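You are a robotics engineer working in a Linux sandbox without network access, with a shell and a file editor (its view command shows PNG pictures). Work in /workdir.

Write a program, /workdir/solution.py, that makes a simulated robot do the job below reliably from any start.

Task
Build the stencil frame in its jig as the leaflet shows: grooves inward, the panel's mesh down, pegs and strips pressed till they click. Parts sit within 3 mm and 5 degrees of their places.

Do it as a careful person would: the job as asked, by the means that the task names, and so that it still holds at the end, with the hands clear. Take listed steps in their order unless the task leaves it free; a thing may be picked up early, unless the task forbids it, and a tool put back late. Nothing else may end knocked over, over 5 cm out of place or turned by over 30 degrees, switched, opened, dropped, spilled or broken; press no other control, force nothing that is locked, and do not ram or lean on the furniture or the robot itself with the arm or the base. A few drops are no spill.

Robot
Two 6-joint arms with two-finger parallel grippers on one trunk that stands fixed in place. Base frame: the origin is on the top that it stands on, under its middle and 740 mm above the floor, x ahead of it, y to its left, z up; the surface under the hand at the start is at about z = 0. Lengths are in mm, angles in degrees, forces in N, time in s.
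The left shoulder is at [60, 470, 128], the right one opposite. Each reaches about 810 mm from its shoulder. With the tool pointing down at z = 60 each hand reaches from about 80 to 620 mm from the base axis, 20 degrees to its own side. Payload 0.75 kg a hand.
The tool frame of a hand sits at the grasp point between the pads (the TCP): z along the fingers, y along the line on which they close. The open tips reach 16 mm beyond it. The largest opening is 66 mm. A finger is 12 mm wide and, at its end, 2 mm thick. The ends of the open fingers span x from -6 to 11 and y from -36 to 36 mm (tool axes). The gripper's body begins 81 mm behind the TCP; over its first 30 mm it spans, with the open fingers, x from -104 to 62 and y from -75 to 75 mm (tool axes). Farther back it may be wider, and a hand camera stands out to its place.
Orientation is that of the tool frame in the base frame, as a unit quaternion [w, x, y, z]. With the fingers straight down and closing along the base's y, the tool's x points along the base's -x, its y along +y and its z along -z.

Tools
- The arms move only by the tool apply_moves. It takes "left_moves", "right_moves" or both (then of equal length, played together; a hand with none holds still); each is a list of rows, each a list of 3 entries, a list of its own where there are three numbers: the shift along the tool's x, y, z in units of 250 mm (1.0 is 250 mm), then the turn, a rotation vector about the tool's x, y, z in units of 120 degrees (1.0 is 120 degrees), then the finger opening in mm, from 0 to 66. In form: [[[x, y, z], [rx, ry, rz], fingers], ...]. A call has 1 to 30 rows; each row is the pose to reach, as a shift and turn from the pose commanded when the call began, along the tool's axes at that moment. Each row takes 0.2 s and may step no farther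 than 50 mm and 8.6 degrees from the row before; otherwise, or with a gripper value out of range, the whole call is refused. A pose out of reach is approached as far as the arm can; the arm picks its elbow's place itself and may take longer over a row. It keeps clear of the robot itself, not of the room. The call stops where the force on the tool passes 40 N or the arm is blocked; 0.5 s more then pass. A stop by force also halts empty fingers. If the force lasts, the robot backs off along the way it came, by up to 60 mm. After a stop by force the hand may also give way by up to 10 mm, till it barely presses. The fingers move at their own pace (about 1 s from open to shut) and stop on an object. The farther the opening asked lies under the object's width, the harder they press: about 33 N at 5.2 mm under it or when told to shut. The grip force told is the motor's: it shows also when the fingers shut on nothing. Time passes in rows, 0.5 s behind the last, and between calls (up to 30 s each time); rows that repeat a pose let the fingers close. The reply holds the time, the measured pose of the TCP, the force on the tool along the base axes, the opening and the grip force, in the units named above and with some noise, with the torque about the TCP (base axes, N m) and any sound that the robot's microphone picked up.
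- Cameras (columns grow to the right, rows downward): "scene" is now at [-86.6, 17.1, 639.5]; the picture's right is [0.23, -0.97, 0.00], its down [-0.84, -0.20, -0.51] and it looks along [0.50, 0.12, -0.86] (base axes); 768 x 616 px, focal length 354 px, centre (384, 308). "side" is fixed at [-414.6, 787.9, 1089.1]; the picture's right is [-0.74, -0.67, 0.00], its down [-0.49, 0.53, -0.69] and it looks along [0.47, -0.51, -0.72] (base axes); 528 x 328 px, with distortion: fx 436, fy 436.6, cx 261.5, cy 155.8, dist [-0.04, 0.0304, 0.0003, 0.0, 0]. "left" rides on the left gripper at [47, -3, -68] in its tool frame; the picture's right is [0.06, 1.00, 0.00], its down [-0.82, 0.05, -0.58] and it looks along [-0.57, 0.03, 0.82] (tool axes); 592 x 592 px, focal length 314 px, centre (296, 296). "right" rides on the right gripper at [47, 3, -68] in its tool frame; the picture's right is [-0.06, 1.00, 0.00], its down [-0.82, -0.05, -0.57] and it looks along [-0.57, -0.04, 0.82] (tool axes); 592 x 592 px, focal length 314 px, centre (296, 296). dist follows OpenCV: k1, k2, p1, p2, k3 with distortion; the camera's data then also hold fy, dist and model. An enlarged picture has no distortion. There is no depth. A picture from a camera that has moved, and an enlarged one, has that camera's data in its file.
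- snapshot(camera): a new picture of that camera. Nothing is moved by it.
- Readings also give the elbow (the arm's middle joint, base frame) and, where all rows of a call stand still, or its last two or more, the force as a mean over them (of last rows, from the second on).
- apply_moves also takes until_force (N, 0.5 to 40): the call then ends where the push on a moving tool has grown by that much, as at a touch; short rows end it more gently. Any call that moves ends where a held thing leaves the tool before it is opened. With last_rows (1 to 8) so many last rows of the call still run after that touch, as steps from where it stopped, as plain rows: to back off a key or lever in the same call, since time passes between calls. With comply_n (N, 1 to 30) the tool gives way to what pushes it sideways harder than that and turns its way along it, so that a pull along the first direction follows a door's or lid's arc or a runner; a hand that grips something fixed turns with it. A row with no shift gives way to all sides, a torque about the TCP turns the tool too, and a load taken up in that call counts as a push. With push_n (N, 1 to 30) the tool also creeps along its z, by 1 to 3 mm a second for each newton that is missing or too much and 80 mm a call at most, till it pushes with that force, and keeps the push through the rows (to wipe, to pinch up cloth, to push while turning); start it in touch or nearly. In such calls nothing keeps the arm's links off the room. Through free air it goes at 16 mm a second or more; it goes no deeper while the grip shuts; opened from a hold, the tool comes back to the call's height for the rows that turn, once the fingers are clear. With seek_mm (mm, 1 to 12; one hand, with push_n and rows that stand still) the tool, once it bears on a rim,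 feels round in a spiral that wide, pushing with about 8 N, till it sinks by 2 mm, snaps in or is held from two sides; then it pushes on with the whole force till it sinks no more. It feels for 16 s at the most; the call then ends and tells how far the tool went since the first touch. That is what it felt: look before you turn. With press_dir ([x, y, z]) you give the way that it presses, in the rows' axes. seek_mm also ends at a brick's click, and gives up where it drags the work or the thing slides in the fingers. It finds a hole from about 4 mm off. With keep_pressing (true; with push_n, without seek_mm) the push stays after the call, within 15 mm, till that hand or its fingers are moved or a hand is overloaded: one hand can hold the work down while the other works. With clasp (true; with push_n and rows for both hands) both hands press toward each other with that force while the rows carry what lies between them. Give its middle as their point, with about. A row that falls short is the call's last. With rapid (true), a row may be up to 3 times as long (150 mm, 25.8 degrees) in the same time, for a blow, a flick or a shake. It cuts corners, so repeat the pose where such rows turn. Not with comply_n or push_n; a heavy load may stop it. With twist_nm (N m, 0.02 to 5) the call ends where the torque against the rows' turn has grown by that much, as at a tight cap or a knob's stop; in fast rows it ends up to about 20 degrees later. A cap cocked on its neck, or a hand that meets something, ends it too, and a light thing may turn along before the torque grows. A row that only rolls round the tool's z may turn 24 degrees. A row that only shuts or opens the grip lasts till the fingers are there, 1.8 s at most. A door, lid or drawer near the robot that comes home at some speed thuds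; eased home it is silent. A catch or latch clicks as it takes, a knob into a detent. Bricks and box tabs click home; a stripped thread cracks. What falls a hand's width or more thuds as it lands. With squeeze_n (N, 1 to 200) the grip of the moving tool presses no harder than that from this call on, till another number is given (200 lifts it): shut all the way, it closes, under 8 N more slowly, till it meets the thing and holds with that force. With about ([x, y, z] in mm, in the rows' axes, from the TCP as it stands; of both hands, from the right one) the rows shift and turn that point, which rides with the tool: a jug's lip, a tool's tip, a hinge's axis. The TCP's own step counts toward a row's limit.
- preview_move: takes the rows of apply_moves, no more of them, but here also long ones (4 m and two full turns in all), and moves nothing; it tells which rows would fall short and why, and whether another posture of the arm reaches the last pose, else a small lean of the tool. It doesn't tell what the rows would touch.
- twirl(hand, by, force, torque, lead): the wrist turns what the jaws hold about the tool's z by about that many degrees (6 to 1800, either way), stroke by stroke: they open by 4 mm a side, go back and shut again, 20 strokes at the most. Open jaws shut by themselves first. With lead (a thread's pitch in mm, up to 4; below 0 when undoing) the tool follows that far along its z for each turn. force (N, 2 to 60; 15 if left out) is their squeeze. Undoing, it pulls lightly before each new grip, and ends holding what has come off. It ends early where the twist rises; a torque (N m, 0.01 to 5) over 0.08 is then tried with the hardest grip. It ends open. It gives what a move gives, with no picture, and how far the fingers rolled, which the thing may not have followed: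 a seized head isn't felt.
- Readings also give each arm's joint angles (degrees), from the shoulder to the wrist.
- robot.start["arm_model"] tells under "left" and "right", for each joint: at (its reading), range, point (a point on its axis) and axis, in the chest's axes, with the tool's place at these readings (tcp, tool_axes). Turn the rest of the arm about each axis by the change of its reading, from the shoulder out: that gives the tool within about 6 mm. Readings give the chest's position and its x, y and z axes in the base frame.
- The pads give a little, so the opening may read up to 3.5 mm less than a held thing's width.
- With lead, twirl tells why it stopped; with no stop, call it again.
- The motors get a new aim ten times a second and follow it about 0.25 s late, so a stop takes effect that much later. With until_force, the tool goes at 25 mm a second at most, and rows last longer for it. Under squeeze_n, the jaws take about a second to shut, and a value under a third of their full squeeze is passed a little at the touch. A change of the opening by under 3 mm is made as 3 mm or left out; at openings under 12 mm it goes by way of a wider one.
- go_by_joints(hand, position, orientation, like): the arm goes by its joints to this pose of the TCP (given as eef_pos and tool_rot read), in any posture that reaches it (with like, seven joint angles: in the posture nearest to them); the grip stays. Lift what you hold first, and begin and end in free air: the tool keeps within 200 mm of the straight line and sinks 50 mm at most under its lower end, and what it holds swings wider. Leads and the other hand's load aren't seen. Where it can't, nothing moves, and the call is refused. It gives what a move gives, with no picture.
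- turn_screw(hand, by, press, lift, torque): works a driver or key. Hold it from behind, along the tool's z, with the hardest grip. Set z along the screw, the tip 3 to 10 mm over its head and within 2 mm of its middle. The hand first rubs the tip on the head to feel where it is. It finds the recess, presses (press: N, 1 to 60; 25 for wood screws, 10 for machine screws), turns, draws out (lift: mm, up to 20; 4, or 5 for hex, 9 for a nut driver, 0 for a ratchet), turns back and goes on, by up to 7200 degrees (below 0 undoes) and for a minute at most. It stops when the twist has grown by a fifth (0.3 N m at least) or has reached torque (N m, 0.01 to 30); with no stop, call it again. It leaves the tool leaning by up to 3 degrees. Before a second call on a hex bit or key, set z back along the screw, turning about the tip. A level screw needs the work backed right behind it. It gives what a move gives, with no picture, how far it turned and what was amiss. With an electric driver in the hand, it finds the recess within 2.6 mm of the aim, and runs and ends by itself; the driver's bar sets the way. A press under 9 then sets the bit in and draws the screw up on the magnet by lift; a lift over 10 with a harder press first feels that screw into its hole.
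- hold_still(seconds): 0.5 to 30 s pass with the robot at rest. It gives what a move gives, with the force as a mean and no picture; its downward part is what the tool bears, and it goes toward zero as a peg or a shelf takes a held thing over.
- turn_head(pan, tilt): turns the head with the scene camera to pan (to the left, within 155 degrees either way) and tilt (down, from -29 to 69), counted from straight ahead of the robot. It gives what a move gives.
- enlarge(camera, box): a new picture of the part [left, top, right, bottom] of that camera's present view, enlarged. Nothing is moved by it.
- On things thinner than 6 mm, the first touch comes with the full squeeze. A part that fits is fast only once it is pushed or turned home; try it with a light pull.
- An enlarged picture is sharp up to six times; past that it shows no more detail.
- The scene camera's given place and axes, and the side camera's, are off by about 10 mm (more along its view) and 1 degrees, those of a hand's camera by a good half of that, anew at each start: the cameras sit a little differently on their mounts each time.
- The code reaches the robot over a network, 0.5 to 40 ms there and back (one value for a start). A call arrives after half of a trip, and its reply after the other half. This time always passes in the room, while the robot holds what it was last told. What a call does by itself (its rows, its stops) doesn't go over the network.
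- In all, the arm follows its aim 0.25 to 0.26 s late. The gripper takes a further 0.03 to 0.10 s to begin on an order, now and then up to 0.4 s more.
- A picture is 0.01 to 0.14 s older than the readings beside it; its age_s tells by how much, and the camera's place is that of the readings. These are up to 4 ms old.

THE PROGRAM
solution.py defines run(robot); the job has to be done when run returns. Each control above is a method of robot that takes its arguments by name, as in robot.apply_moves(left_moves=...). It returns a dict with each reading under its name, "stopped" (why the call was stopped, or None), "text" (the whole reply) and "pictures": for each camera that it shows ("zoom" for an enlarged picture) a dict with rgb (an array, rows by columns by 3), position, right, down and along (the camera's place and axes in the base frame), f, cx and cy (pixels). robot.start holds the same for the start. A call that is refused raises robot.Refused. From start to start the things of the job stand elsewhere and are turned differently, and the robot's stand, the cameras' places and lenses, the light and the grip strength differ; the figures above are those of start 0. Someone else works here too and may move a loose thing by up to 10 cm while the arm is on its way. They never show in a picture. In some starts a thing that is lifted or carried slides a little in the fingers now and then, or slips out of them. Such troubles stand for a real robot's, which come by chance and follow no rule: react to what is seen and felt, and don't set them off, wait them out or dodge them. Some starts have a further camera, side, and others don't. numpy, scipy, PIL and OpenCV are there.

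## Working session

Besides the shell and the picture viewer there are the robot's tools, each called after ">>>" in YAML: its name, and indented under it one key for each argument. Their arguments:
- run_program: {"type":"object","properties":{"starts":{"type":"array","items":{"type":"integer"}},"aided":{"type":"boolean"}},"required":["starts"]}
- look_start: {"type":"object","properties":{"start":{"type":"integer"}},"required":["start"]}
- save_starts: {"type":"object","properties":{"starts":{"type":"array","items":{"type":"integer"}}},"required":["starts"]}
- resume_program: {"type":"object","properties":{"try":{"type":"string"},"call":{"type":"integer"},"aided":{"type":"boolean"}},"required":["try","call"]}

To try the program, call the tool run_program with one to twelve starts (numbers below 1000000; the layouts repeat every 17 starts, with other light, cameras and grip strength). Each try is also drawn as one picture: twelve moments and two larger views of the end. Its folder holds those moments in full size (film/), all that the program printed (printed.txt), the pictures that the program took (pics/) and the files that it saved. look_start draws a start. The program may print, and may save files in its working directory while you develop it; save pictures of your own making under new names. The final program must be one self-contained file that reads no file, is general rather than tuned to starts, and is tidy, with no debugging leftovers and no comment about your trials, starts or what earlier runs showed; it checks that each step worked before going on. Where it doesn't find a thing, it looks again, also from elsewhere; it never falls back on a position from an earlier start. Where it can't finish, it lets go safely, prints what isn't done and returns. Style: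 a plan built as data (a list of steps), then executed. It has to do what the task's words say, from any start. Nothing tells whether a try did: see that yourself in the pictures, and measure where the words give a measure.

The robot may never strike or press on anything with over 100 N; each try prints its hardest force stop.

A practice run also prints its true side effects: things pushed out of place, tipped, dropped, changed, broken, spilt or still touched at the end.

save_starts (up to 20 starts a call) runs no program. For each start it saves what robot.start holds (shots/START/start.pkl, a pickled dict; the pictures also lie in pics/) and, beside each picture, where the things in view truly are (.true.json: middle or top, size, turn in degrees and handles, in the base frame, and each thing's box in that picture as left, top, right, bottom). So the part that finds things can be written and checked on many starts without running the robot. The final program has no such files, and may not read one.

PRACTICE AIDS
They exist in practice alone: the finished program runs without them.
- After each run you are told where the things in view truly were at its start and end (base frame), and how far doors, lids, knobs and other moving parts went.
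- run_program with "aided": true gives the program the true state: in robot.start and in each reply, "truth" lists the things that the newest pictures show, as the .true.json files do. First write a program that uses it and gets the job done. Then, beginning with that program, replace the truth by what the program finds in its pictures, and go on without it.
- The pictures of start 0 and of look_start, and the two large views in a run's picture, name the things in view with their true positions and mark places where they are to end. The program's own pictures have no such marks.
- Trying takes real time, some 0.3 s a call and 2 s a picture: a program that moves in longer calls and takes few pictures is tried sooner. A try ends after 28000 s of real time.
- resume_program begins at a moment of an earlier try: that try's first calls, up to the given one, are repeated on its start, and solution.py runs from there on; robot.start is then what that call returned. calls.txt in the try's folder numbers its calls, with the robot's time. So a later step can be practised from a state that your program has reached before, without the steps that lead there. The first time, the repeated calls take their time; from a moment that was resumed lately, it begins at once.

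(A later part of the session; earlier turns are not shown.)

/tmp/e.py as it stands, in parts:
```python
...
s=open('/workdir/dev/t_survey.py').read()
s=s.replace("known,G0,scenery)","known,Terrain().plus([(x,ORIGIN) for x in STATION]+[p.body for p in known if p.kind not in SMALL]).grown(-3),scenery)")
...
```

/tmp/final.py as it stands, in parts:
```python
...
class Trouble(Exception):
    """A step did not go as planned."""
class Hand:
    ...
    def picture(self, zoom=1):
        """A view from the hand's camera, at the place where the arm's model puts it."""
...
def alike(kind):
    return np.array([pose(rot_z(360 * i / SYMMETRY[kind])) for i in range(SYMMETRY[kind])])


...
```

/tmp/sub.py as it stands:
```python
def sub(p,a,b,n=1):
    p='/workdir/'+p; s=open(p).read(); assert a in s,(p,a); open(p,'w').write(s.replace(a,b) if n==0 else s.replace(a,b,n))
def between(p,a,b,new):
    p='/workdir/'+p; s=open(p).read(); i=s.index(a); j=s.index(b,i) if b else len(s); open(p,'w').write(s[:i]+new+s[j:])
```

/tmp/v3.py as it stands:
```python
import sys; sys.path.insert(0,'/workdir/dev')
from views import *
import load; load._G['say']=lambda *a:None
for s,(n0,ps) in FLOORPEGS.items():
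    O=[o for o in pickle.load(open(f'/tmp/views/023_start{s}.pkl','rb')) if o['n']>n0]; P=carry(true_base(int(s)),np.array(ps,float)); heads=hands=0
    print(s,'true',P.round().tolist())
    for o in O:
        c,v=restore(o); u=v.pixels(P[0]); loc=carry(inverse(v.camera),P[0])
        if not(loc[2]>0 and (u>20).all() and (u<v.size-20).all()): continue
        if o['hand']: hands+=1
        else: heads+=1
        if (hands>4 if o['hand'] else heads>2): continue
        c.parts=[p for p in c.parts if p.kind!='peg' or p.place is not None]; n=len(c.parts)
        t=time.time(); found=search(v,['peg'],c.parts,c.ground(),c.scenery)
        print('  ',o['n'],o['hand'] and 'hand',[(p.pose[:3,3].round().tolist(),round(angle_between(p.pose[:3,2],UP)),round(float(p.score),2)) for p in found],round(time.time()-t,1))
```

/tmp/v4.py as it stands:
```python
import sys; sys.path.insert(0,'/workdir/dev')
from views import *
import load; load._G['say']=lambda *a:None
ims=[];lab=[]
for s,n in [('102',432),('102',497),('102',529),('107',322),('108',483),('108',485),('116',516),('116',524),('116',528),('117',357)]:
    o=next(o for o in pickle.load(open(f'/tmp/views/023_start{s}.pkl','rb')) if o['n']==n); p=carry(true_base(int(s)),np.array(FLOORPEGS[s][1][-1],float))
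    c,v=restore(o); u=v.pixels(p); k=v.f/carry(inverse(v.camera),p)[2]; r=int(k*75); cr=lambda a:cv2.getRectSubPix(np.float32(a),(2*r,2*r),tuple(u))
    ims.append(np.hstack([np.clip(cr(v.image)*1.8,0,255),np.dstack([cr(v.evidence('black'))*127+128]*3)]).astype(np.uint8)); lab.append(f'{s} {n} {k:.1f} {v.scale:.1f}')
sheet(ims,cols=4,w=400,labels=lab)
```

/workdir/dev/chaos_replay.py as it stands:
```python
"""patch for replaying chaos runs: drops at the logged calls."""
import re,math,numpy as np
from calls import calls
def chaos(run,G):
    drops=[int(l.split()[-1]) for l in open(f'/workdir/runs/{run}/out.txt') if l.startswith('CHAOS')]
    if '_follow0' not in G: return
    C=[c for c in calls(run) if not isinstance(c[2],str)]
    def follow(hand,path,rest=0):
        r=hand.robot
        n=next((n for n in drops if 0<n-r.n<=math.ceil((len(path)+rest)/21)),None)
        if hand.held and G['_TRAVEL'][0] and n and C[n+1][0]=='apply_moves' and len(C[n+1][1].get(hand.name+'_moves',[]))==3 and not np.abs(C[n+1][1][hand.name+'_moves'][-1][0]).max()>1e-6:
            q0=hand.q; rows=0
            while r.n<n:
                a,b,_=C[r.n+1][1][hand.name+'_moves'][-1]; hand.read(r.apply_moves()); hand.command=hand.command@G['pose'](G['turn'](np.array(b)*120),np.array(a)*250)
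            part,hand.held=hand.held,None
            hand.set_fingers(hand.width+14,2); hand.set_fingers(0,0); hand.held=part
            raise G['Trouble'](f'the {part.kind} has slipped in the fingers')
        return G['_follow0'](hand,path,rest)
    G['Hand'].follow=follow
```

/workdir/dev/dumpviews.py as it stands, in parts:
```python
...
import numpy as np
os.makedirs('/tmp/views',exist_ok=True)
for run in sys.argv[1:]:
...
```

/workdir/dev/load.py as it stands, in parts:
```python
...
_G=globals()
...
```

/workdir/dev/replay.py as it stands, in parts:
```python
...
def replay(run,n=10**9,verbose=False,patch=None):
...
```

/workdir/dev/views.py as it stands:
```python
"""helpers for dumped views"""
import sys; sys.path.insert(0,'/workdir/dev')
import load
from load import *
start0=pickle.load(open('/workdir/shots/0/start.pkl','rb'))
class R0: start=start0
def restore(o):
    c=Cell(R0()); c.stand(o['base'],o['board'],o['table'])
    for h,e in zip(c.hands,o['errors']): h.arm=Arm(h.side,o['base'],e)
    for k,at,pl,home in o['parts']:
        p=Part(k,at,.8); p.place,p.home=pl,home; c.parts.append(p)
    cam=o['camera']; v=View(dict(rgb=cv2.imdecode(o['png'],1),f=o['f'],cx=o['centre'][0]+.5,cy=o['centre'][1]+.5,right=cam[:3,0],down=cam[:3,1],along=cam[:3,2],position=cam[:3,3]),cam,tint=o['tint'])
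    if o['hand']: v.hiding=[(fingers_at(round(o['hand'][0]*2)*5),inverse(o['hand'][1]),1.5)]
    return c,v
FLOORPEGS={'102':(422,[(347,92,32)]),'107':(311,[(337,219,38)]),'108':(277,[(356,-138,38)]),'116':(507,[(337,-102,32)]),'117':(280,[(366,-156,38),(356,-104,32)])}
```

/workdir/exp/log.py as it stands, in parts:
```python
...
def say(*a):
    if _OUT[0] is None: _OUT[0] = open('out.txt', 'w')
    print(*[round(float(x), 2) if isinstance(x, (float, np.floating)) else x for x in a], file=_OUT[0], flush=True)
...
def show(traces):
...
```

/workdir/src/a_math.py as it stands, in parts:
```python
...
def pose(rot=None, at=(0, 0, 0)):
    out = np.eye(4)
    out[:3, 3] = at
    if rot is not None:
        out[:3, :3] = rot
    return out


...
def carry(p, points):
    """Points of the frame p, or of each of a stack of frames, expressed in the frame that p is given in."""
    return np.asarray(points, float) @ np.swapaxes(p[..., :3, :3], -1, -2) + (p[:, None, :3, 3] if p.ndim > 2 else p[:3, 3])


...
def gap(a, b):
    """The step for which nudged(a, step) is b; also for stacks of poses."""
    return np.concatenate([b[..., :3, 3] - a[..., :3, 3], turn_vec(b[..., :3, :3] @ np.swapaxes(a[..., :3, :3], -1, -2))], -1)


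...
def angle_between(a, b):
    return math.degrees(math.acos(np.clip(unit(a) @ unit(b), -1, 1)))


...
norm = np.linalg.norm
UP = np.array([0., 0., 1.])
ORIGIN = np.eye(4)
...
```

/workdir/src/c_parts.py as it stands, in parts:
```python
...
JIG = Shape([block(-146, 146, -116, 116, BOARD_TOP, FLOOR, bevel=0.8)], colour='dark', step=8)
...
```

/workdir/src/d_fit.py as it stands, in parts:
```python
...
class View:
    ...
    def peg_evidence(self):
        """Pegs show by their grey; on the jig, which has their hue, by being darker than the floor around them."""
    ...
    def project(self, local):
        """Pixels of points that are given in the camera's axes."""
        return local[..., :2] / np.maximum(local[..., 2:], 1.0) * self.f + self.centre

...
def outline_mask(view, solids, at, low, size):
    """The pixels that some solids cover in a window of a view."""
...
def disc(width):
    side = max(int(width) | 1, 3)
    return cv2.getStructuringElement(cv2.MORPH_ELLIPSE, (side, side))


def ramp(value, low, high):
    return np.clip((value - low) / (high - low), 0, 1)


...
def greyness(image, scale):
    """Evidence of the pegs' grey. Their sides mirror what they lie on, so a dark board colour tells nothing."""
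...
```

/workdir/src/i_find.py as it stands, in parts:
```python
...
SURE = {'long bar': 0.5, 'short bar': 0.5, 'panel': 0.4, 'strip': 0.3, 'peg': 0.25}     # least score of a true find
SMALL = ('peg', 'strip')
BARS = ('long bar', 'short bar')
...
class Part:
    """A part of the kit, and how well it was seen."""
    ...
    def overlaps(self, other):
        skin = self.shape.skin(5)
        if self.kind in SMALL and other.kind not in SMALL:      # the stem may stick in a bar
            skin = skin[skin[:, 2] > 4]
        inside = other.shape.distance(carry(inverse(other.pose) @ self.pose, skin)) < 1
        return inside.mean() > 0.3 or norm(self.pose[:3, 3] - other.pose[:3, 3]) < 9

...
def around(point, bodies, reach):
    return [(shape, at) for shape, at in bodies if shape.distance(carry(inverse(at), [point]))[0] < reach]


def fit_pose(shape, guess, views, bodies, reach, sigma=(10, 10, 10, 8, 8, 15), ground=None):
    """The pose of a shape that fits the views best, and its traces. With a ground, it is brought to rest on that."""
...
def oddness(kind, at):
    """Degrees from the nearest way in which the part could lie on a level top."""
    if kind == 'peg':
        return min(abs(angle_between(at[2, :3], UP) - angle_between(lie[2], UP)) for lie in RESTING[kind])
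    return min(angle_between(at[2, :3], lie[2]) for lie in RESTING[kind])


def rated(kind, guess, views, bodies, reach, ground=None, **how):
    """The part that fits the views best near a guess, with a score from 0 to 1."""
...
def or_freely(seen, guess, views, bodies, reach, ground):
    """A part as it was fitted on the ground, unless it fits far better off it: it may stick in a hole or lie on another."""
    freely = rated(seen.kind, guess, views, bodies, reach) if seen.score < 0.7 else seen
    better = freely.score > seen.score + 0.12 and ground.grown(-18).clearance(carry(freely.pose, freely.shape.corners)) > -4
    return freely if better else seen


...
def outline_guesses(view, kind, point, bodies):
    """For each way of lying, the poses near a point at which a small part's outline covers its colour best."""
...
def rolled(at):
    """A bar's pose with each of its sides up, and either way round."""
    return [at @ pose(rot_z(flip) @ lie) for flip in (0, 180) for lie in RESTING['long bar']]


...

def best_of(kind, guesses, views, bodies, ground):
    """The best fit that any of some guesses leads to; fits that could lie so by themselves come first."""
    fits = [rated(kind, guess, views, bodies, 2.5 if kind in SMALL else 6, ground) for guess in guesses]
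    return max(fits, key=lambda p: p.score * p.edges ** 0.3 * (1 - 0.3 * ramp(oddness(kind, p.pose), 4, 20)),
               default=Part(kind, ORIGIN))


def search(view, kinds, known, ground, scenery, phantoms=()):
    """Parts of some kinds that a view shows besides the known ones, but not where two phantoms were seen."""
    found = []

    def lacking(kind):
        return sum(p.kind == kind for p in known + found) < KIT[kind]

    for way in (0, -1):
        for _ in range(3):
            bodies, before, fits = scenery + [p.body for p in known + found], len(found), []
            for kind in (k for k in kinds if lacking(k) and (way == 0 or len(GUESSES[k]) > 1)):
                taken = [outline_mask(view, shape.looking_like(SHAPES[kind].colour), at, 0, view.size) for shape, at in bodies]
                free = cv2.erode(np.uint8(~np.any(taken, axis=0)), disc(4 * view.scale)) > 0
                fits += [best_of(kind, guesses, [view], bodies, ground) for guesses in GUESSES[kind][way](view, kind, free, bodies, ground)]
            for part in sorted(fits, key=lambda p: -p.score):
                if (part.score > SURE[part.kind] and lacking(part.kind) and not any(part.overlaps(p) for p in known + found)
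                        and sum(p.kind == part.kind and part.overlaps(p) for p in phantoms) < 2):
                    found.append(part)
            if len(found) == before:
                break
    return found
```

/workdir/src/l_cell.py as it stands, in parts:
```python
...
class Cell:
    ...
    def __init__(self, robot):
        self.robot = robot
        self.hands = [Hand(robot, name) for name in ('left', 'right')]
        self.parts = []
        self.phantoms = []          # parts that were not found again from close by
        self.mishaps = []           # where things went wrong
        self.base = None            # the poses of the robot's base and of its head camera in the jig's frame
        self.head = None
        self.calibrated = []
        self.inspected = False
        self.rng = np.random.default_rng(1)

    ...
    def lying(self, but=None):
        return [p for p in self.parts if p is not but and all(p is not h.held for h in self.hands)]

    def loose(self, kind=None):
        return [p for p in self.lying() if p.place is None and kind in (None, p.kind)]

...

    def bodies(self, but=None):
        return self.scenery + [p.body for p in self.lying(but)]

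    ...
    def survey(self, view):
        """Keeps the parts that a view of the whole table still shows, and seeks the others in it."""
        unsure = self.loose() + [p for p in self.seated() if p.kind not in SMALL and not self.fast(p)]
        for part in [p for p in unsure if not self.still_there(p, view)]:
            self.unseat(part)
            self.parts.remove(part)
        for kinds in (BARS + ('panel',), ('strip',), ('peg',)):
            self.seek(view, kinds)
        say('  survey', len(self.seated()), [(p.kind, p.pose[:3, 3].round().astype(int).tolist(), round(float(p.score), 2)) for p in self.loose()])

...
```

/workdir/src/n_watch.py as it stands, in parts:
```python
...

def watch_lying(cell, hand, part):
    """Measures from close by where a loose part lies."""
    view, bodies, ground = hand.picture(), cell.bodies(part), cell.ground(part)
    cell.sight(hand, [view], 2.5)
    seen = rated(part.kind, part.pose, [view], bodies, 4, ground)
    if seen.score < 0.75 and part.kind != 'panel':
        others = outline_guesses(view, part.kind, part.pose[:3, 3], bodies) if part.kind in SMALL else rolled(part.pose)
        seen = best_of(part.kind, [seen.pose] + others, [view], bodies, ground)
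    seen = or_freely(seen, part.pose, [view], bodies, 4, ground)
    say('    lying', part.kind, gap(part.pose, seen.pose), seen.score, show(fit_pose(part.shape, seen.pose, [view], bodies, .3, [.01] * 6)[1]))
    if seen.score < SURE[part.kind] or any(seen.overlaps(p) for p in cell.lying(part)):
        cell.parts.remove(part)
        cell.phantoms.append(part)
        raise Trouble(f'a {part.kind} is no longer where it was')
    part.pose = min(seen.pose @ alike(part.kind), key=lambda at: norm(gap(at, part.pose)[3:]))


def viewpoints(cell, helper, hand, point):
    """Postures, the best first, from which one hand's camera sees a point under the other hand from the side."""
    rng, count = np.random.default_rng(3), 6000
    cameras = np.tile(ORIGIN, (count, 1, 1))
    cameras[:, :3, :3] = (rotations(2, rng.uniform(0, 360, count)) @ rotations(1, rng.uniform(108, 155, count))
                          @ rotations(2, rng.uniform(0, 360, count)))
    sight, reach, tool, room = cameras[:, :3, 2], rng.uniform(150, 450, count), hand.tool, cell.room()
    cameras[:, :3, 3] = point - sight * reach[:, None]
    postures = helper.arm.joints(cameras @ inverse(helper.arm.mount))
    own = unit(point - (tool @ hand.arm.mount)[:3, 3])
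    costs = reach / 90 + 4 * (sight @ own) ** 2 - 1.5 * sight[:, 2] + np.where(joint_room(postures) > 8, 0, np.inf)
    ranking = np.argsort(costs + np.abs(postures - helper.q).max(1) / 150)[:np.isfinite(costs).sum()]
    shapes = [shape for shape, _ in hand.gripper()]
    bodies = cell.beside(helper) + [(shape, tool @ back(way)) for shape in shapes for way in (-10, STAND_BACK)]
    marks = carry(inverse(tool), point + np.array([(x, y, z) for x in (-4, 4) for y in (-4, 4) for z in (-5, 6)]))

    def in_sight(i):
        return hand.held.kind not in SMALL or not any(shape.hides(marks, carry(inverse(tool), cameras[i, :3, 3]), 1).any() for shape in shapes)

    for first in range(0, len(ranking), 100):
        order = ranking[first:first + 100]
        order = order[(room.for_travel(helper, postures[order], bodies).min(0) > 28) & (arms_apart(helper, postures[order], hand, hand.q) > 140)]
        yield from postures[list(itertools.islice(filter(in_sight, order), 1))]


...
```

View /workdir/pics/m.png

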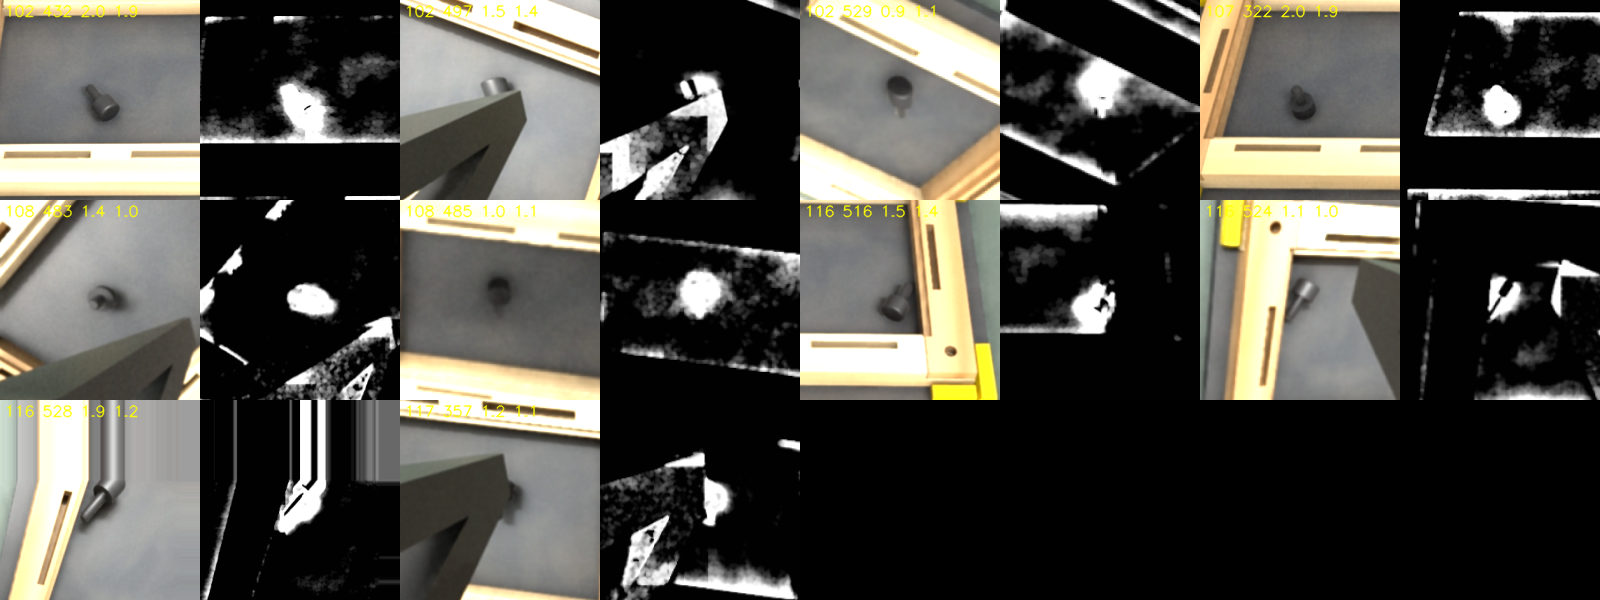

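```bash
cd /workdir && cat > /tmp/e7.py <<'EOF'
import sys; sys.path.insert(0,'/workdir/dev')
from sub import *
between('src/d_fit.py','    def peg_evidence(self):','    def project(self','''    def peg_evidence(self):
        """Pegs show by their grey; on the jig, which has their hue, by their sharp edges."""
        grey = greyness(self.image, self.scale)
        on_jig = cv2.dilate(np.uint8(outline_mask(self, JIG.solids, ORIGIN, 0, self.size)), disc(7)) > 0
        floor = on_jig & (cv2.erode(cv2.morphologyEx(grey, cv2.MORPH_CLOSE, disc(3)), disc(9)) > 0.5)
        level = cv2.GaussianBlur(np.log(self.image.mean(2) + 5), (0, 0), 0.7)
        slope = cv2.magnitude(cv2.Sobel(level, -1, 1, 0), cv2.Sobel(level, -1, 0, 1)) / 8 * floor
        edges = ramp(slope, 0.012, 0.03 + 2 * np.median(slope[floor]) if floor.any() else 1)
        enclosed = cv2.erode(cv2.morphologyEx(np.float32(edges), cv2.MORPH_CLOSE, disc(12 * self.scale)), disc(3))
        return np.where(on_jig, np.minimum(grey, 2 * enclosed - 1), grey)

''')
EOF
python3 /tmp/e7.py; export OMP_NUM_THREADS=1; python3 /tmp/v4.py & python3 /tmp/v3.py; wait
```

```text
102 true [[-12.0, -23.0, 32.0]]
   432 None [([372.0, -73.0, 27.0], 5, 0.78), ([-12.0, -23.0, 32.0], 92, 0.49)] 1.4
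   492 None [([-12.0, -23.0, 32.0], 92, 0.5)] 1.1
   494 hand [([-12.0, -23.0, 33.0], 95, 0.42)] 0.9
   497 hand [([-15.0, -32.0, 37.0], 5, 0.55)] 0.5
   525 hand [([-7.0, -25.0, 39.0], 174, 0.29)] 0.6
   529 hand [([-12.0, -23.0, 32.0], 89, 0.53)] 0.5
107 true [[-39.0, -33.0, 38.0]]
   322 None [([295.0, 23.0, 19.0], 93, 0.66), ([690.0, -217.0, 7.0], 70, 0.53)] 2.0
   383 None [([-41.0, -28.0, 31.0], 77, 0.59)] 1.7
108 true [[18.0, -14.0, 38.0]]
   287 None [([374.0, -177.0, 15.0], 179, 0.73), ([304.0, -161.0, 18.0], 92, 0.54), ([145.0, -226.0, 7.0], 73, 0.54), ([19.0, -14.0, 38.0], 179, 0.5)] 1.5
   475 None [([19.0, -14.0, 38.0], 179, 0.5)] 1.0
   477 hand [] 0.7
   479 hand [([9.0, -17.0, 37.0], 114, 0.41)] 0.4
   483 hand [([19.0, -14.0, 37.0], 180, 0.56)] 0.7
   485 hand [([19.0, -14.0, 38.0], 179, 0.46)] 0.3
116 true [[82.0, -33.0, 32.0]]
   516 None [([82.0, -33.0, 32.0], 93, 0.44)] 0.4
   522 None [([82.0, -33.0, 32.0], 93, 0.44)] 0.4
   524 hand [([84.0, -32.0, 33.0], 95, 0.4)] 0.2
   526 hand [] 0.4
   528 hand [([83.0, -25.0, 36.0], 108, 0.29)] 0.3
   534 hand [] 0.1
117 true [[36.0, -4.0, 38.0], [-16.0, -14.0, 32.0]]
   288 None [([280.0, 181.0, 9.0], 91, 0.74), ([36.0, -4.0, 38.0], 179, 0.52), ([-16.0, -14.0, 32.0], 92, 0.47)] 1.1
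   350 None [([36.0, -4.0, 37.0], 180, 0.53), ([-16.0, -14.0, 32.0], 91, 0.44)] 0.9
   352 hand [([-16.0, -13.0, 31.0], 82, 0.55), ([36.0, -4.0, 38.0], 179, 0.51)] 0.4
   357 hand [([-26.0, -16.0, 38.0], 173, 0.44)] 0.5
   362 hand [([35.0, 1.0, 38.0], 178, 0.3), ([32.0, -11.0, 35.0], 102, 0.26)] 0.9
   366 hand [([36.0, -4.0, 38.0], 180, 0.67), ([-16.0, -14.0, 32.0], 92, 0.43)] 0.4
```

View /workdir/pics/m.png

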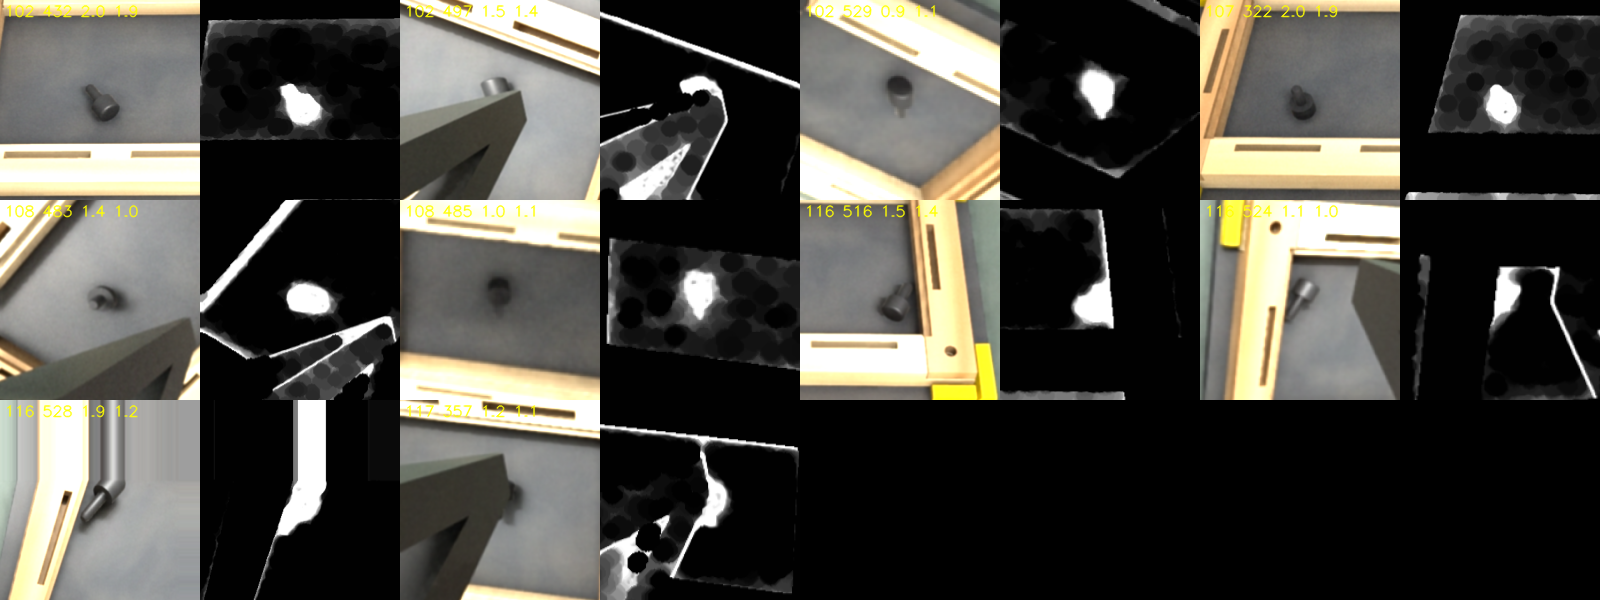

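```bash
cd /workdir && cat > /tmp/q1.py <<'EOF'
import sys; sys.path.insert(0,'/workdir/dev')
from load import *
L=pickle.load(open('/workdir/dev/layouts.pkl','rb'))
for k in ('peg','strip'):
    print(k,sorted((round(angle_between(a[:3,2],UP)),round(a[2,3]),s) for s in range(17) for kk,a in L[s] if kk==k and abs(a[2,2])>.9 and (k=='peg' or a[2,3]<20)))
EOF
python3 /tmp/q1.py; sed -n 1,58p src/k_grasp.py; sed -n 98,106p src/b_shape.py
```

```text
peg [(1, 27, 0), (179, 15, 13), (179, 15, 14), (180, 14, 4), (180, 14, 4), (180, 14, 12), (180, 15, 3), (180, 15, 6)]
strip [(0, 7, 9), (0, 8, 2), (0, 8, 4), (0, 8, 10), (0, 9, 3), (0, 9, 6), (0, 9, 10), (1, 7, 5), (1, 8, 0), (1, 8, 1), (1, 8, 1), (1, 8, 11), (1, 8, 11), (1, 8, 12), (1, 8, 12), (1, 8, 13), (1, 9, 0), (1, 9, 15), (1, 17, 4), (1, 17, 5), (1, 17, 10), (1, 17, 11), (1, 17, 11), (1, 17, 12), (1, 17, 14), (1, 18, 4), (1, 20, 7), (1, 20, 12), (1, 20, 14), (2, 7, 9), (2, 8, 6), (2, 8, 7), (2, 8, 9), (2, 8, 10), (2, 8, 11), (2, 8, 13), (2, 8, 16), (2, 9, 3), (2, 17, 0), (2, 17, 8), (2, 17, 15), (2, 17, 16), (2, 18, 16), (2, 19, 5), (4, 16, 14), (5, 9, 3), (6, 18, 7), (6, 19, 1), (7, 11, 14), (7, 18, 9), (8, 9, 2), (8, 19, 15), (179, 8, 2), (179, 9, 2)]
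# ---------------------------------------------------------------- ways of holding the parts

PINCH = np.array([3.5, 0, 11])      # the middle of the pads' ends, in the tool's axes
TIP_ROOM = 0.7                      # what is to stay free under the fingers
LEEWAY = 2.5                        # what may be missing from the usual margins where nothing better is to be had
X, Y, Z = np.eye(3)


def bar_pinches(reach):
    places = list(itertools.product(range(-reach, reach + 1, 25), (1, -1)))
    return ([((x, 0, -side), Y, -side * Z, 45, 34, abs(x) / 50) for x, side in places]
            + [((x, 0, 6 * side), Y, -side * Z, 0, 34, 5 + abs(x) / 25) for x, side in places]
            + [((x, -1.25 - 1.25 * side, 11 * side), Y, -side * Z, 0, 31.5 - 2.5 * side, 9 + abs(x) / 25) for x, side in places]
            + [((x, 8 * side, 0), Z, -side * Y, 45, 20, 1 + abs(x) / 50) for x, side in places])


# Where the pads meet, the axis they close along, the way they come, how far that may lean, width, cost.
PINCHES = {
    'long bar': bar_pinches(75),
    'short bar': bar_pinches(50),
    'panel': [((x, 64.25, 7), Y, -Z, 45, 10.5, abs(x) / 50) for x in (-60, -30, 0, 30, 60)]
    + [((94.25, y, 7), X, -Z, 45, 10.5, 1 + abs(y) / 50) for y in (-30, 0, 30)],
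    'peg': [((0, 0, 9.5), Y, -Z, 120, 18, 0), ((0, 0, -8), Y, Z, 120, 7.8, 0.3), ((2, 0, -7), Y, -X, 30, 7.8, 1.5),
            ((10, 0, 9), Z, -X, 0, 12, 3.2), ((1, 0, 0), Z, -X, 0, 30, 2.5)],
    'strip': [((x, 0, z), Y, -Z, 60, 23, abs(x) / 30 + (z - 5.5) / 2) for x in (-22, -11, 0, 11, 22) for z in (5.5, 7.5)]
    + [((x, 0, 1.5), Y, Z, 60, 23, 0.5 + abs(x) / 30) for x in (-22, 0, 22)]
    + [((x, 0, -5.5), Y, Z, 45, 5.2, 1 + abs(x) / 30) for x in (-18, 0, 18)]
    + [((x, 10, 4.5), Z, -Y, 30, 8, 1 + abs(x) / 30) for x in (-22, -11, 0, 11, 22)]}
SYMMETRY = {'long bar': 1, 'short bar': 1, 'panel': 2, 'strip': 2, 'peg': 24}       # turns about z that change nothing


def alike(kind):
    return np.array([pose(rot_z(360 * i / SYMMETRY[kind])) for i in range(SYMMETRY[kind])])


def grippers_apart(tools, opening, other_opening):
    """The room between a gripper at each of some poses and another one at the origin; palms count as larger."""
    room = apart(tools, opening, [(PALM, ORIGIN)]).min(0) - 8
    fingers, palm = apart(tools, opening, [(fingers_at(round(other_opening) * 10), ORIGIN)])
    return np.min([room, fingers, palm - 8], 0)


class Grasps:
    """The tool's poses in a part's frame by which it can be held; those that its symmetry makes alike are adjacent."""

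    def __init__(self, kind):
        shape, rows = SHAPES[kind], []
        for place, axis, way, lean, width, cost in PINCHES[kind]:
            for angle, spin in itertools.product(range(-lean, lean + 1, 15), (0,) if kind == 'peg' and lean > 90 else (0, 180)):
                grip = pose(np.c_[np.cross(axis, way), axis, way] @ rot_y(angle) @ rot_z(spin), place) @ pose(at=-PINCH)
                skin = carry(inverse(grip), shape.skin(4))
                if PALM.distance(skin).min() > 8 and fingers_at(round(width) * 10 + 60).distance(skin).min() > 0.9:
                    rows += [(turned @ grip, width, cost) for turned in alike(kind)]
        self.kind = kind
        self.grips, self.widths, self.costs = (np.array(column) for column in zip(*rows))

    def hold(self, hand, index):
        return Hold(hand, self.grips[index], self.widths[index], self.widths[index] + TAKING_ROOM, None)
        """Points along all edges of the solids, about a step apart."""
        points = np.vstack([np.linspace(a, b, int(norm(b - a) / step) + 2) for s in self.solids for a, b in s.wires])
        return points[np.unique(np.floor(points / (0.5 * step) + 0.31), axis=0, return_index=True)[1]]

    def distance(self, points):
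        """A lower bound of each point's distance from the shape; below 0 inside."""
        return (self.planes[..., :3] @ points.T + self.planes[..., 3:]).max(1).min(0)

    def covers(self, point):
```

```bash
cd /workdir && cat > dev/dumplying.py <<'EOF'
"""dumplying.py RUN...: the close looks at lying parts, with the head view before them."""
import sys,pickle,os,cv2; sys.path.insert(0,'/workdir/dev')
from replay import replay
from chaos_replay import chaos
import numpy as np
os.makedirs('/tmp/views',exist_ok=True)
for run in sys.argv[1:]:
    out=[]; last={}
    def patch(G):
        chaos(run,G); v0=G['View'].__init__; w0=G['watch_lying']; s0=G['Cell'].survey; g0=G['Cell'].sight
        def init(s,picture,camera=None,hiding=(),tint=(1,1,1)): v0(s,picture,camera,hiding,tint); s.tint=tint
        G['View'].__init__=init
        pack=lambda v:dict(png=cv2.imencode('.png',v.rgb)[1],f=v.f,centre=v.centre,camera=v.camera,tint=v.tint)
        def survey(c,v): last['head']=pack(v); return s0(c,v)
        def sight(c,h,views,*a): last['view']=views[0]; return g0(c,h,views,*a)
        G['Cell'].survey=survey; G['Cell'].sight=sight
        def watch(c,h,part):
            o=dict(n=c.robot.n,head=last['head'],index=c.parts.index(part),base=c.base,board=c.board,table=c.table,errors=[h.arm.errors for h in c.hands],parts=[(p.kind,p.pose,p.place,p.home) for p in c.parts],result=None)
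            try: w0(c,h,part); o['result']=part.pose
            finally:
                if last.get('view') is not None: o.update(pack(last.pop('view')),hand=(h.opening,h.arm.mount,h.name)); out.append(o)
        G['watch_lying']=watch
    G,F=replay(run,patch=patch); print(run,len(out),out[-1]['n'],flush=True)
    pickle.dump(out,open(f'/tmp/views/lying_{run}.pkl','wb'))
EOF
export OMP_NUM_THREADS=1; (nohup python3 dev/dumplying.py 023_start104 023_start108 023_start103 023_start109 022_start53 023_start107 > /tmp/d1.txt 2>&1 &) ; (nohup python3 dev/dumplying.py 023_start106 023_start111 023_start110 023_start116 023_start102 > /tmp/d2.txt 2>&1 &)
cat > /tmp/e8.py <<'EOF'
import sys; sys.path.insert(0,'/workdir/dev')
from sub import *
sub('src/d_fit.py',"        enclosed = cv2.erode(cv2.morphologyEx(np.float32(edges), cv2.MORPH_CLOSE, disc(12 * self.scale)), disc(3))\n",
"        enclosed = cv2.erode(cv2.morphologyEx(np.float32(edges), cv2.MORPH_CLOSE, disc(12 * self.scale)), disc(3))\n        enclosed = cv2.morphologyEx(enclosed, cv2.MORPH_OPEN, disc(5 * self.scale))\n")
between('src/i_find.py','def best_of(','def search(','''def best_of(kind, guesses, views, bodies, ground, witness=None):
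    """The best fit that any of some guesses leads to. Fits that could lie so come first, and those that another view bears out."""
    def merit(part):
        foot = carry(part.pose, (0, 0, part.shape.low[2] + 3))
        on_tip = kind == 'peg' and part.pose[2, 2] > 0.7 and not around(foot, bodies, 1)
        borne_out = rated(kind, part.pose, [witness], bodies, 1.5, sigma=[1.2] * 3 + [3] * 3).score if witness else 0
        return part.score * part.edges ** 0.3 * (1 - 0.3 * ramp(oddness(kind, part.pose), 4, 20)) * (1 - 0.5 * on_tip) * (1 + 2 * borne_out)

    return max((rated(kind, guess, views, bodies, 2.5 if kind in SMALL else 6, ground) for guess in guesses), key=merit, default=Part(kind, ORIGIN))


''')
between('src/n_watch.py','def watch_lying(','def viewpoints(','''def made_out(cell, part, view):
    """A loose part as a close view shows it. From above a strip looks the same either way up; the head's view tells."""
    bodies, ground = cell.bodies(part), cell.ground(part)
    seen = rated(part.kind, part.pose, [view], bodies, 4, ground)
    if part.kind in SMALL or part.kind in BARS and seen.score < 0.75:
        others = outline_guesses(view, part.kind, part.pose[:3, 3], bodies) if part.kind in SMALL else rolled(part.pose)
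        seen = best_of(part.kind, [seen.pose] + others, [view], bodies, ground, cell.overview)
    return or_freely(seen, part.pose, [view], bodies, 4, ground)


def watch_lying(cell, hand, part):
    """Measures from close by where a loose part lies."""
    view = hand.picture()
    cell.sight(hand, [view], 2.5)
    seen = made_out(cell, part, view)
    say('    lying', part.kind, gap(part.pose, seen.pose), seen.score, show(fit_pose(part.shape, seen.pose, [view], cell.bodies(part), .3, [.01] * 6)[1]))
    if seen.score < SURE[part.kind] or any(seen.overlaps(p) for p in cell.lying(part)):
        cell.doubt(part)
        raise Trouble(f'a {part.kind} is no longer where it was')
    part.pose = min(seen.pose @ alike(part.kind), key=lambda at: norm(gap(at, part.pose)[3:]))


''')
sub('src/l_cell.py',"        self.head = None\n","        self.head = None\n        self.overview = None        # the head's latest view of the table\n")
sub('src/l_cell.py',"        unsure = self.loose() +","        self.overview = view\n        unsure = self.loose() +")
sub('src/l_cell.py',"    def bodies(self, but=None):",'''    def doubt(self, part):
        """Forgets a part that may have been seen in error."""
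        self.parts.remove(part)
        self.phantoms.append(part)

    def bodies(self, but=None):''')
EOF
python3 /tmp/e8.py; sleep 500; cat /tmp/d1.txt /tmp/d2.txt | grep -v "^seat\|^Not\|^press"
```

```text
023_start104 23 865
023_start108 18 716
The frame is built.
023_start103 23 752
The frame is built.
023_start109 20 757
The frame is built.
022_start53 16 670
023_start107 8 323
The frame is built.
023_start106 18 719
The frame is built.
023_start111 16 630
The frame is built.
023_start110 28 1334
023_start116 17 768
023_start102 22 800
```

```bash
cd /workdir && ls /tmp/views && grep -n "def made_out" -A24 src/n_watch.py | head -30 && cat > dev/t_lying.py <<'EOF'
"""t_lying.py [RUN...]: the present made_out on dumped close looks, against what the run made of them."""
import sys; sys.path.insert(0,'/workdir/dev')
from views import *
import load; load._G['say']=lambda *a:None
for f in sorted(glob.glob('/tmp/views/lying_*.pkl')):
    if sys.argv[1:] and not any(a in f for a in sys.argv[1:]): continue
    O=pickle.load(open(f,'rb')); t0=time.time(); same=0
    for o in O:
        c,v=restore(o); c.overview=restore(dict(o,hand=None,**o['head']))[1]; part=c.parts[o['index']]
        seen=made_out(c,part,v); ok=seen.score>=SURE[part.kind]
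        at=min(seen.pose@alike(part.kind),key=lambda at:norm(gap(at,o['result'] if o['result'] is not None else part.pose)[3:]))
        d=lambda a,b:(round(norm(a[:3,3]-b[:3,3]),1),round(angle_between(a[:3,2],b[:3,2])))
        if o['result'] is None and not ok or o['result'] is not None and ok and d(at,o['result'])[0]<1.5 and d(at,o['result'])[1]<8: same+=1; continue
        print(' ',o['n'],part.kind,'prior',part.pose[:3,3].round().tolist(),round(angle_between(part.pose[:3,2],UP)),'old',None if o['result'] is None else (o['result'][:3,3].round().tolist(),round(angle_between(o['result'][:3,2],UP))),'new',at[:3,3].round().tolist(),round(angle_between(at[:3,2],UP)),round(seen.score,2))
    print(f[-16:-4],same,'of',len(O),'same',round(time.time()-t0),'s',flush=True)
EOF
export OMP_NUM_THREADS=1; python3 dev/t_lying.py 104 108 103 109 53 107 > /tmp/l1.txt 2>&1 & python3 dev/t_lying.py 106 111 110 116 102 > /tmp/l2.txt 2>&1; wait; cat /tmp/l1.txt /tmp/l2.txt
```

```text
023_start102.pkl
023_start107.pkl
023_start108.pkl
023_start116.pkl
023_start117.pkl
lying_022_start53.pkl
lying_023_start102.pkl
lying_023_start103.pkl
lying_023_start104.pkl
lying_023_start106.pkl
lying_023_start107.pkl
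lying_023_start108.pkl
lying_023_start109.pkl
lying_023_start110.pkl
lying_023_start111.pkl
lying_023_start116.pkl
108:def made_out(cell, part, view):
109-    """A loose part as a close view shows it. From above a strip looks the same either way up; the head's view tells."""
110-    bodies, ground = cell.bodies(part), cell.ground(part)
111-    seen = rated(part.kind, part.pose, [view], bodies, 4, ground)
112-    if part.kind in SMALL or part.kind in BARS and seen.score < 0.75:
113-        others = outline_guesses(view, part.kind, part.pose[:3, 3], bodies) if part.kind in SMALL else rolled(part.pose)
114-        seen = best_of(part.kind, [seen.pose] + others, [view], bodies, ground, cell.overview)
115-    return or_freely(seen, part.pose, [view], bodies, 4, ground)
116-
117-
118-def watch_lying(cell, hand, part):
119-    """Measures from close by where a loose part lies."""
120-    view = hand.picture()
121-    cell.sight(hand, [view], 2.5)
122-    seen = made_out(cell, part, view)
123-    say('    lying', part.kind, gap(part.pose, seen.pose), seen.score, show(fit_pose(part.shape, seen.pose, [view], cell.bodies(part), .3, [.01] * 6)[1]))
124-    if seen.score < SURE[part.kind] or any(seen.overlaps(p) for p in cell.lying(part)):
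125-        cell.doubt(part)
126-        raise Trouble(f'a {part.kind} is no longer where it was')
127-    part.pose = min(seen.pose @ alike(part.kind), key=lambda at: norm(gap(at, part.pose)[3:]))
128-
129-
130-def viewpoints(cell, helper, hand, point):
131-    """Postures, the best first, from which one hand's camera sees a point under the other hand from the side."""
132-    rng, count = np.random.default_rng(3), 6000
_022_start53 16 of 16 same 9 s
  551 strip prior [331.0, -203.0, 8.0] 8 old ([331.0, -202.0, 10.0], 8) new [332.0, -201.0, 8.0] 7 0.8
  665 strip prior [235.0, -236.0, 10.0] 48 old ([233.0, -237.0, 7.0], 29) new [231.0, -236.0, 8.0] 1 0.88
023_start103 21 of 23 same 9 s
  664 strip prior [466.0, -82.0, 8.0] 2 old ([471.0, -76.0, -1.0], 1) new [471.0, -77.0, 8.0] 179 0.57
023_start104 22 of 23 same 9 s
023_start107 8 of 8 same 4 s
023_start108 18 of 18 same 10 s
023_start109 20 of 20 same 12 s
023_start102 22 of 22 same 14 s
023_start106 18 of 18 same 9 s
  1330 strip prior [283.0, -188.0, 8.0] 41 old ([284.0, -199.0, -1.0], 86) new [283.0, -188.0, 7.0] 37 0.56
023_start110 27 of 28 same 12 s
  469 strip prior [290.0, 31.0, 18.0] 7 old ([289.0, 33.0, 18.0], 36) new [289.0, 34.0, 18.0] 12 0.8
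  471 strip prior [289.0, 33.0, 18.0] 36 old ([289.0, 33.0, 20.0], 35) new [289.0, 32.0, 19.0] 45 0.86
023_start111 14 of 16 same 8 s
023_start116 17 of 17 same 8 s
```

```bash
cd /workdir && awk '/STEP seat peg 4/{p=1} p' runs/023_start108/out.txt | grep "TROUBLE\|pick peg\|lying peg\|reach\|FAR\|around.* [1-9]$" | sed -e "s/\[('fit_part.*//" | cut -c1-150 | head -18; echo; awk '/STEP seat short bar 1/{p=1} /STEP seat short bar 2/{p=0} p' runs/023_start110/out.txt | grep -v "there \|slid\|helper\|hover" | sed -e "s/\[('fit_part.*//" -e "s/survey.*/survey/" | cut -c1-170 | sed -n '1,44p'
```

```text
  around [262.35  54.24  10.  ] 1
  pick peg [ 371.44 -113.8    26.02] tilt 102.99 cost 15.57 [('right', 12.0, 26.0, 13), ('left', 18.0, 30.0, 89)]
    lying peg [ 1.82 -5.61  6.97 -0.58 -1.88 -5.02] 0.0 #46@493
TROUBLE seat peg 4 a peg is no longer where it was 493 
  around [ 440.99 -268.4    10.  ] 1
    reach inf [ 0.24  2.8  10.49 -0.14 -0.14  0.27]
TROUBLE seat peg 4 something is in the way of the fingers 521 
  around [ 257.68 -265.73   10.  ] 1
    reach inf [-1.13  2.28  6.58  0.01  0.12  0.09]
TROUBLE seat peg 4 something is in the way of the fingers 550 
  around [ 257.68 -265.73   10.  ] 1
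    reach inf [-0.69  4.91 10.54  0.15 -0.13 -0.23]
TROUBLE seat peg 4 something is in the way of the fingers 577 
  around [ 440.99 -268.4    10.  ] 1
  pick peg [ 235.67 -322.6    13.82] tilt 14.88 cost 13.17 [('right', 18.0, 32.0, 30)]
    lying peg [ 0.96 -1.44  1.37  0.3  -0.06  0.26] 0.0 #50@608
TROUBLE seat peg 4 a peg is no longer where it was 608 
  around [ 257.68 -265.73   10.  ] 1

STEP seat short bar 1 118 211.6
  pick short bar [285.2  101.14  18.81] tilt 0.54 cost 2.8 [('right', 34.0, 48.0, 1)]
    lying short bar [-0.05 -0.05  0.1  -0.75  0.21  0.01] 0.95 #11@122
    reach 0.12 [0.05 0.02 0.12 0.02 0.08 0.24]
    close 34.0 33.3 33.4
  STOP 126 stopped in row 6 (right hand): the held thing left the tool; the commanded pose is now the meas
  survey
STEP seat short bar 1 137 233.8
  pick short bar [374.82 182.93  16.03] tilt 11.2 cost 3.03 [('right', 34.0, 48.0, 11)]
    lying short bar [ 0.22  0.97 -0.72 -0.27  0.04 -0.05] 0.9 #12@139
    reach 0.85 [-0.85  0.08  0.65 -0.01  0.14  0.04]
    close 34.0 33.3 33.0
    fit [-0.44 -0.13 -0.75 -0.59  0.06  0.31] [(220, 0.9)] cam 0.0 rest 0 0.0 #13@145
  plan right 1.4 -0.6 0 [('right', 33.3, 1)]
    fit [-2.81  0.02  4.72  0.9   0.6  -0.6 ] [(220, 0.76), (220, 0.25)] cam 2.89 rest 571 0.63 #14@152
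    fit [-0.71  0.03  5.09  0.36  0.17 -0.62] [(220, 0.89), (220, 0.79)] cam 0.43 rest 553 0.66 #15@152
    enter -2.88 [ 1.08  0.15  7.12  0.15 -0.1   0.02] [1.11 0.19]
    fit [ 0.04  0.   -0.01 -0.   -0.07 -0.  ] [(220, 0.92), (220, 0.83)] cam 0.47 rest 559 0.69 #16@163
    level 2.18
    lay 1.1 [ 0.07 -0.05 -0.83 -0.52  0.03 -0.18] 1.3
    fit [-0.27  0.07  0.05 -0.1  -0.06  0.92] [(220, 0.88), (220, 0.85)] cam 0.22 rest 606 0.65 #17@173
    seated 1.78 0.19 [-0.07 -0.27  0.05  0.06 -0.1   0.92]
STEP seat short bar 1 173 288.8
  pick short bar [112.44   0.08  33.05] tilt 0.12 cost 3.38 [('left', 34.0, 48.0, 15)]
    lying short bar [-0.09  0.23 -0.22  0.07  0.64 -0.1 ] 0.93 #18@178
    reach 1.37 [-0.82 -0.16 -1.37  0.23  0.55  0.23]
    close 34.0 33.3 32.6
    fit [ 0.12  0.24  0.25 -1.04  0.21 -0.04] [(220, 0.9)] cam 0.5 rest 22 0.79 #19@188
  plan left 1.65 -0.35 1 [('left', 33.3, 15)]
    fit [ 0.03  0.02  0.06 -0.13  0.    0.03] [(220, 0.93), (220, 0.75)] cam 0.81 rest 489 0.76 #20@196
    enter 0.08 [ 0.56 -0.22 10.08 -0.24  0.05 -0.04] [ 0.53 -0.25]
    fit [ 0.01 -0.01 -0.13  0.33 -0.24  0.4 ] [(220, 0.92), (220, 0.74)] cam 1.02 rest 486 0.75 #21@205
    enter 0.42 [ 0.79  0.59 10.42  0.05 -0.11 -0.07] [0.8 0.6]
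    fit [ 0.01  0.01  0.   -0.1   0.05 -0.01] [(220, 0.93), (220, 0.71)] cam 0.82 rest 503 0.75 #22@213
    enter 0.06 [ 0.33 -0.02 10.06 -0.44  0.04 -0.08] [ 0.31 -0.1 ]
    fit [-0.11 -0.02 -0.06  0.12 -0.48  0.08] [(220, 0.92), (220, 0.74)] cam 0.86 rest 488 0.76 #23@221
    enter 0.17 [ 0.06  0.44 10.17  0.34 -0.06 -0.04] [0.06 0.51]
    fit [ 0.11  0.    0.01 -0.01  0.26  0.03] [(220, 0.93), (220, 0.75)] cam 0.82 rest 501 0.76 #24@226
    enter 0.24 [-0.16  0.32 10.24  0.45 -0.13 -0.07] [-0.16  0.4 ]
    fit [ 0.06 -0.01 -0.   -0.04  0.41  0.03] [(220, 0.92), (220, 0.74)] cam 0.89 rest 505 0.76 #25@232
    enter 0.4 [ 0.84  0.08 10.4   0.02  0.17 -0.05] [0.8  0.09]
    fit [-0.03  0.01 -0.04  0.04 -0.05  0.02] [(220, 0.93), (220, 0.74)] cam 0.98 rest 490 0.75 #26@243
    enter 0.5 [ 0.52 -0.08 10.5   0.03 -0.19  0.14] [ 0.54 -0.08]
    fit [ 0.04  0.   -0.02 -0.05 -0.05  0.01] [(220, 0.92), (220, 0.75)] cam 0.83 rest 490 0.76 #27@251
```

```bash
cd /workdir && awk '/STEP seat peg 4/{p=1} p' runs/023_start108/out.txt | grep -B4 -m1 "reach inf" | cut -c1-170;  awk '/STEP seat short bar 1/{p=1} /STEP seat peg 1/{p=0} p' runs/023_start110/out.txt | grep "STEP\|plan\|enter\|seated\|pick\|TROUBLE\|there long\|set down" | sed -e "s/\[('fit_part.*//" | awk '/enter/{printf "%s(%s %s) ", $2,$3,$4; next} {print}' | cut -c1-250 | sed -n '12,60p'; grep "seated" runs/023_start110/out.txt | head -3
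```

```text
  around [ 260.01 -105.75   10.  ] 0
  around [ 440.99 -268.4    10.  ] 1
    lying strip [0.5  0.85 0.15 0.99 0.32 0.41] 0.73 #47@519
  SHORT 521 [  37.32   -9.09  144.43    5.53   67.53 -113.7 ]
    reach inf [ 0.24  2.8  10.49 -0.14 -0.14  0.27]
  plan left 1.65 -0.35 1 [('left', 33.3, 15)]
0.08([ 0.56) 0.42([ 0.79) 0.06([ 0.33) 0.17([ 0.06) 0.24([-0.16 0.32) 0.4([ 0.84) 0.5([ 0.52) 0.43([-0.2 0.21) TROUBLE seat short bar 1 a short bar will not go in 254 
  set down short bar [ -78.86 -235.     11.5 ] [-0.  0.  1.]
    there long bar 0 0.79 [-0.5  -0.12  0.02 -0.04  0.01 -0.27]
    there long bar 1 0.84 [-0.05 -0.26  0.   -0.02  0.05  0.19]
STEP seat short bar 1 271 415.6
  pick short bar [ -79.35 -234.5    14.13] tilt 0.38 cost 2.8 [('left', 34.0, 48.0, 0)]
  plan left 1.4 -0.6 1 [('left', 33.3, 1)]
0.18([ 0.53) 0.62([ 1.12) 0.52([-0.43 0.8) 0.34([ 0.29) -3.4([-0.82 -0.9) 0.37([-0.13 0.89) 0.24([ 0.16) 0.52([-0.01 1.54) TROUBLE seat short bar 1 a short bar will not go in 351 
  set down short bar [  48.14 -215.33   11.5 ] [-0.  0.  1.]
    there long bar 0 0.79 [-0.67 -1.03  0.02 -0.04  0.   -0.22]
    there long bar 1 0.83 [-0.01 -0.5  -0.   -0.    0.03 -0.05]
STEP seat short bar 1 368 530.8
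  pick short bar [  49.75 -214.16   13.  ] tilt 0.42 cost 2.8 [('left', 34.0, 48.0, 0)]
  plan left 1.4 -0.6 1 [('left', 33.3, 2)]
2.25([ 0.54) 0.52([ 1.07) 0.61([-0.08 -0.13) 0.69([-0.46 -0.95) -3.25([-0.78 -0.96) 0.34([-0.51 -0.18) 0.4([ 0.99) 0.54([ 0.6) TROUBLE seat short bar 1 a short bar will not go in 455 
  set down short bar [-217.81  -21.81   20.5 ] [-0.  0.  1.]
    there long bar 0 0.77 [-0.53 -0.42 -0.03 -0.    0.03 -0.12]
    there long bar 1 0.83 [-0.1  -0.12 -0.   -0.01  0.04  0.06]
STEP seat short bar 1 474 664.0
  pick short bar [-217.67  -21.96   20.89] tilt 0.82 cost 2.8 [('left', 34.0, 48.0, 1)]
  plan left 1.4 -0.6 1 [('left', 33.3, 1)]
0.22([ 0.74) 0.56([ 0.25) 2.42([ 0.27) -3.48([-0.37 0.04) 0.51([ 1.) -2.72([-1.09 -0.59) 0.49([ 0.89) -1.27([ 0.19) TROUBLE seat short bar 1 a short bar will not go in 550 
  set down short bar [-290.71  -43.97   20.5 ] [ 0. -0.  1.]
    there long bar 0 0.78 [-0.38  0.45 -0.02  0.    0.02  0.3 ]
    there long bar 1 0.83 [ 0.22 -0.5  -0.03 -0.02  0.04  0.22]
STEP seat short bar 1 567 778.2
  pick short bar [-289.79  -44.65   18.87] tilt 0.83 cost 2.8 [('left', 34.0, 48.0, 1)]
  plan left 1.4 -0.6 1 [('left', 33.3, 1)]
-2.48([-0.6 0.2) -1.57([ 0.52) -3.64([ 0.5) -2.43([ 0.68) -4.39([ 0.42)     seated 1.16 0.08 [-0.72  0.6  -0.05 -0.07  0.06  0.14]
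STEP seat short bar 2 637 862.2
  pick short bar [284.94 100.05  18.66] tilt 0.56 cost 6.64 [('right', 34.0, 48.0, 15)]
  plan right 1.99 -0.01 0 [('right', 33.3, 15)]
-3.86([ 0.13) -6.25([ 0.96)     seated 0.57 0.16 [-0.05 -0.43 -0.03 -0.04 -0.45 -0.12]
    seated 1.16 0.19 [ 0.22 -0.21 -0.26  0.3   0.16  0.37]
    seated 0.49 -0.24 [ 0.38 -0.18 -0.28 -0.04 -0.01 -0.05]
    seated 1.78 0.19 [-0.07 -0.27  0.05  0.06 -0.1   0.92]
```

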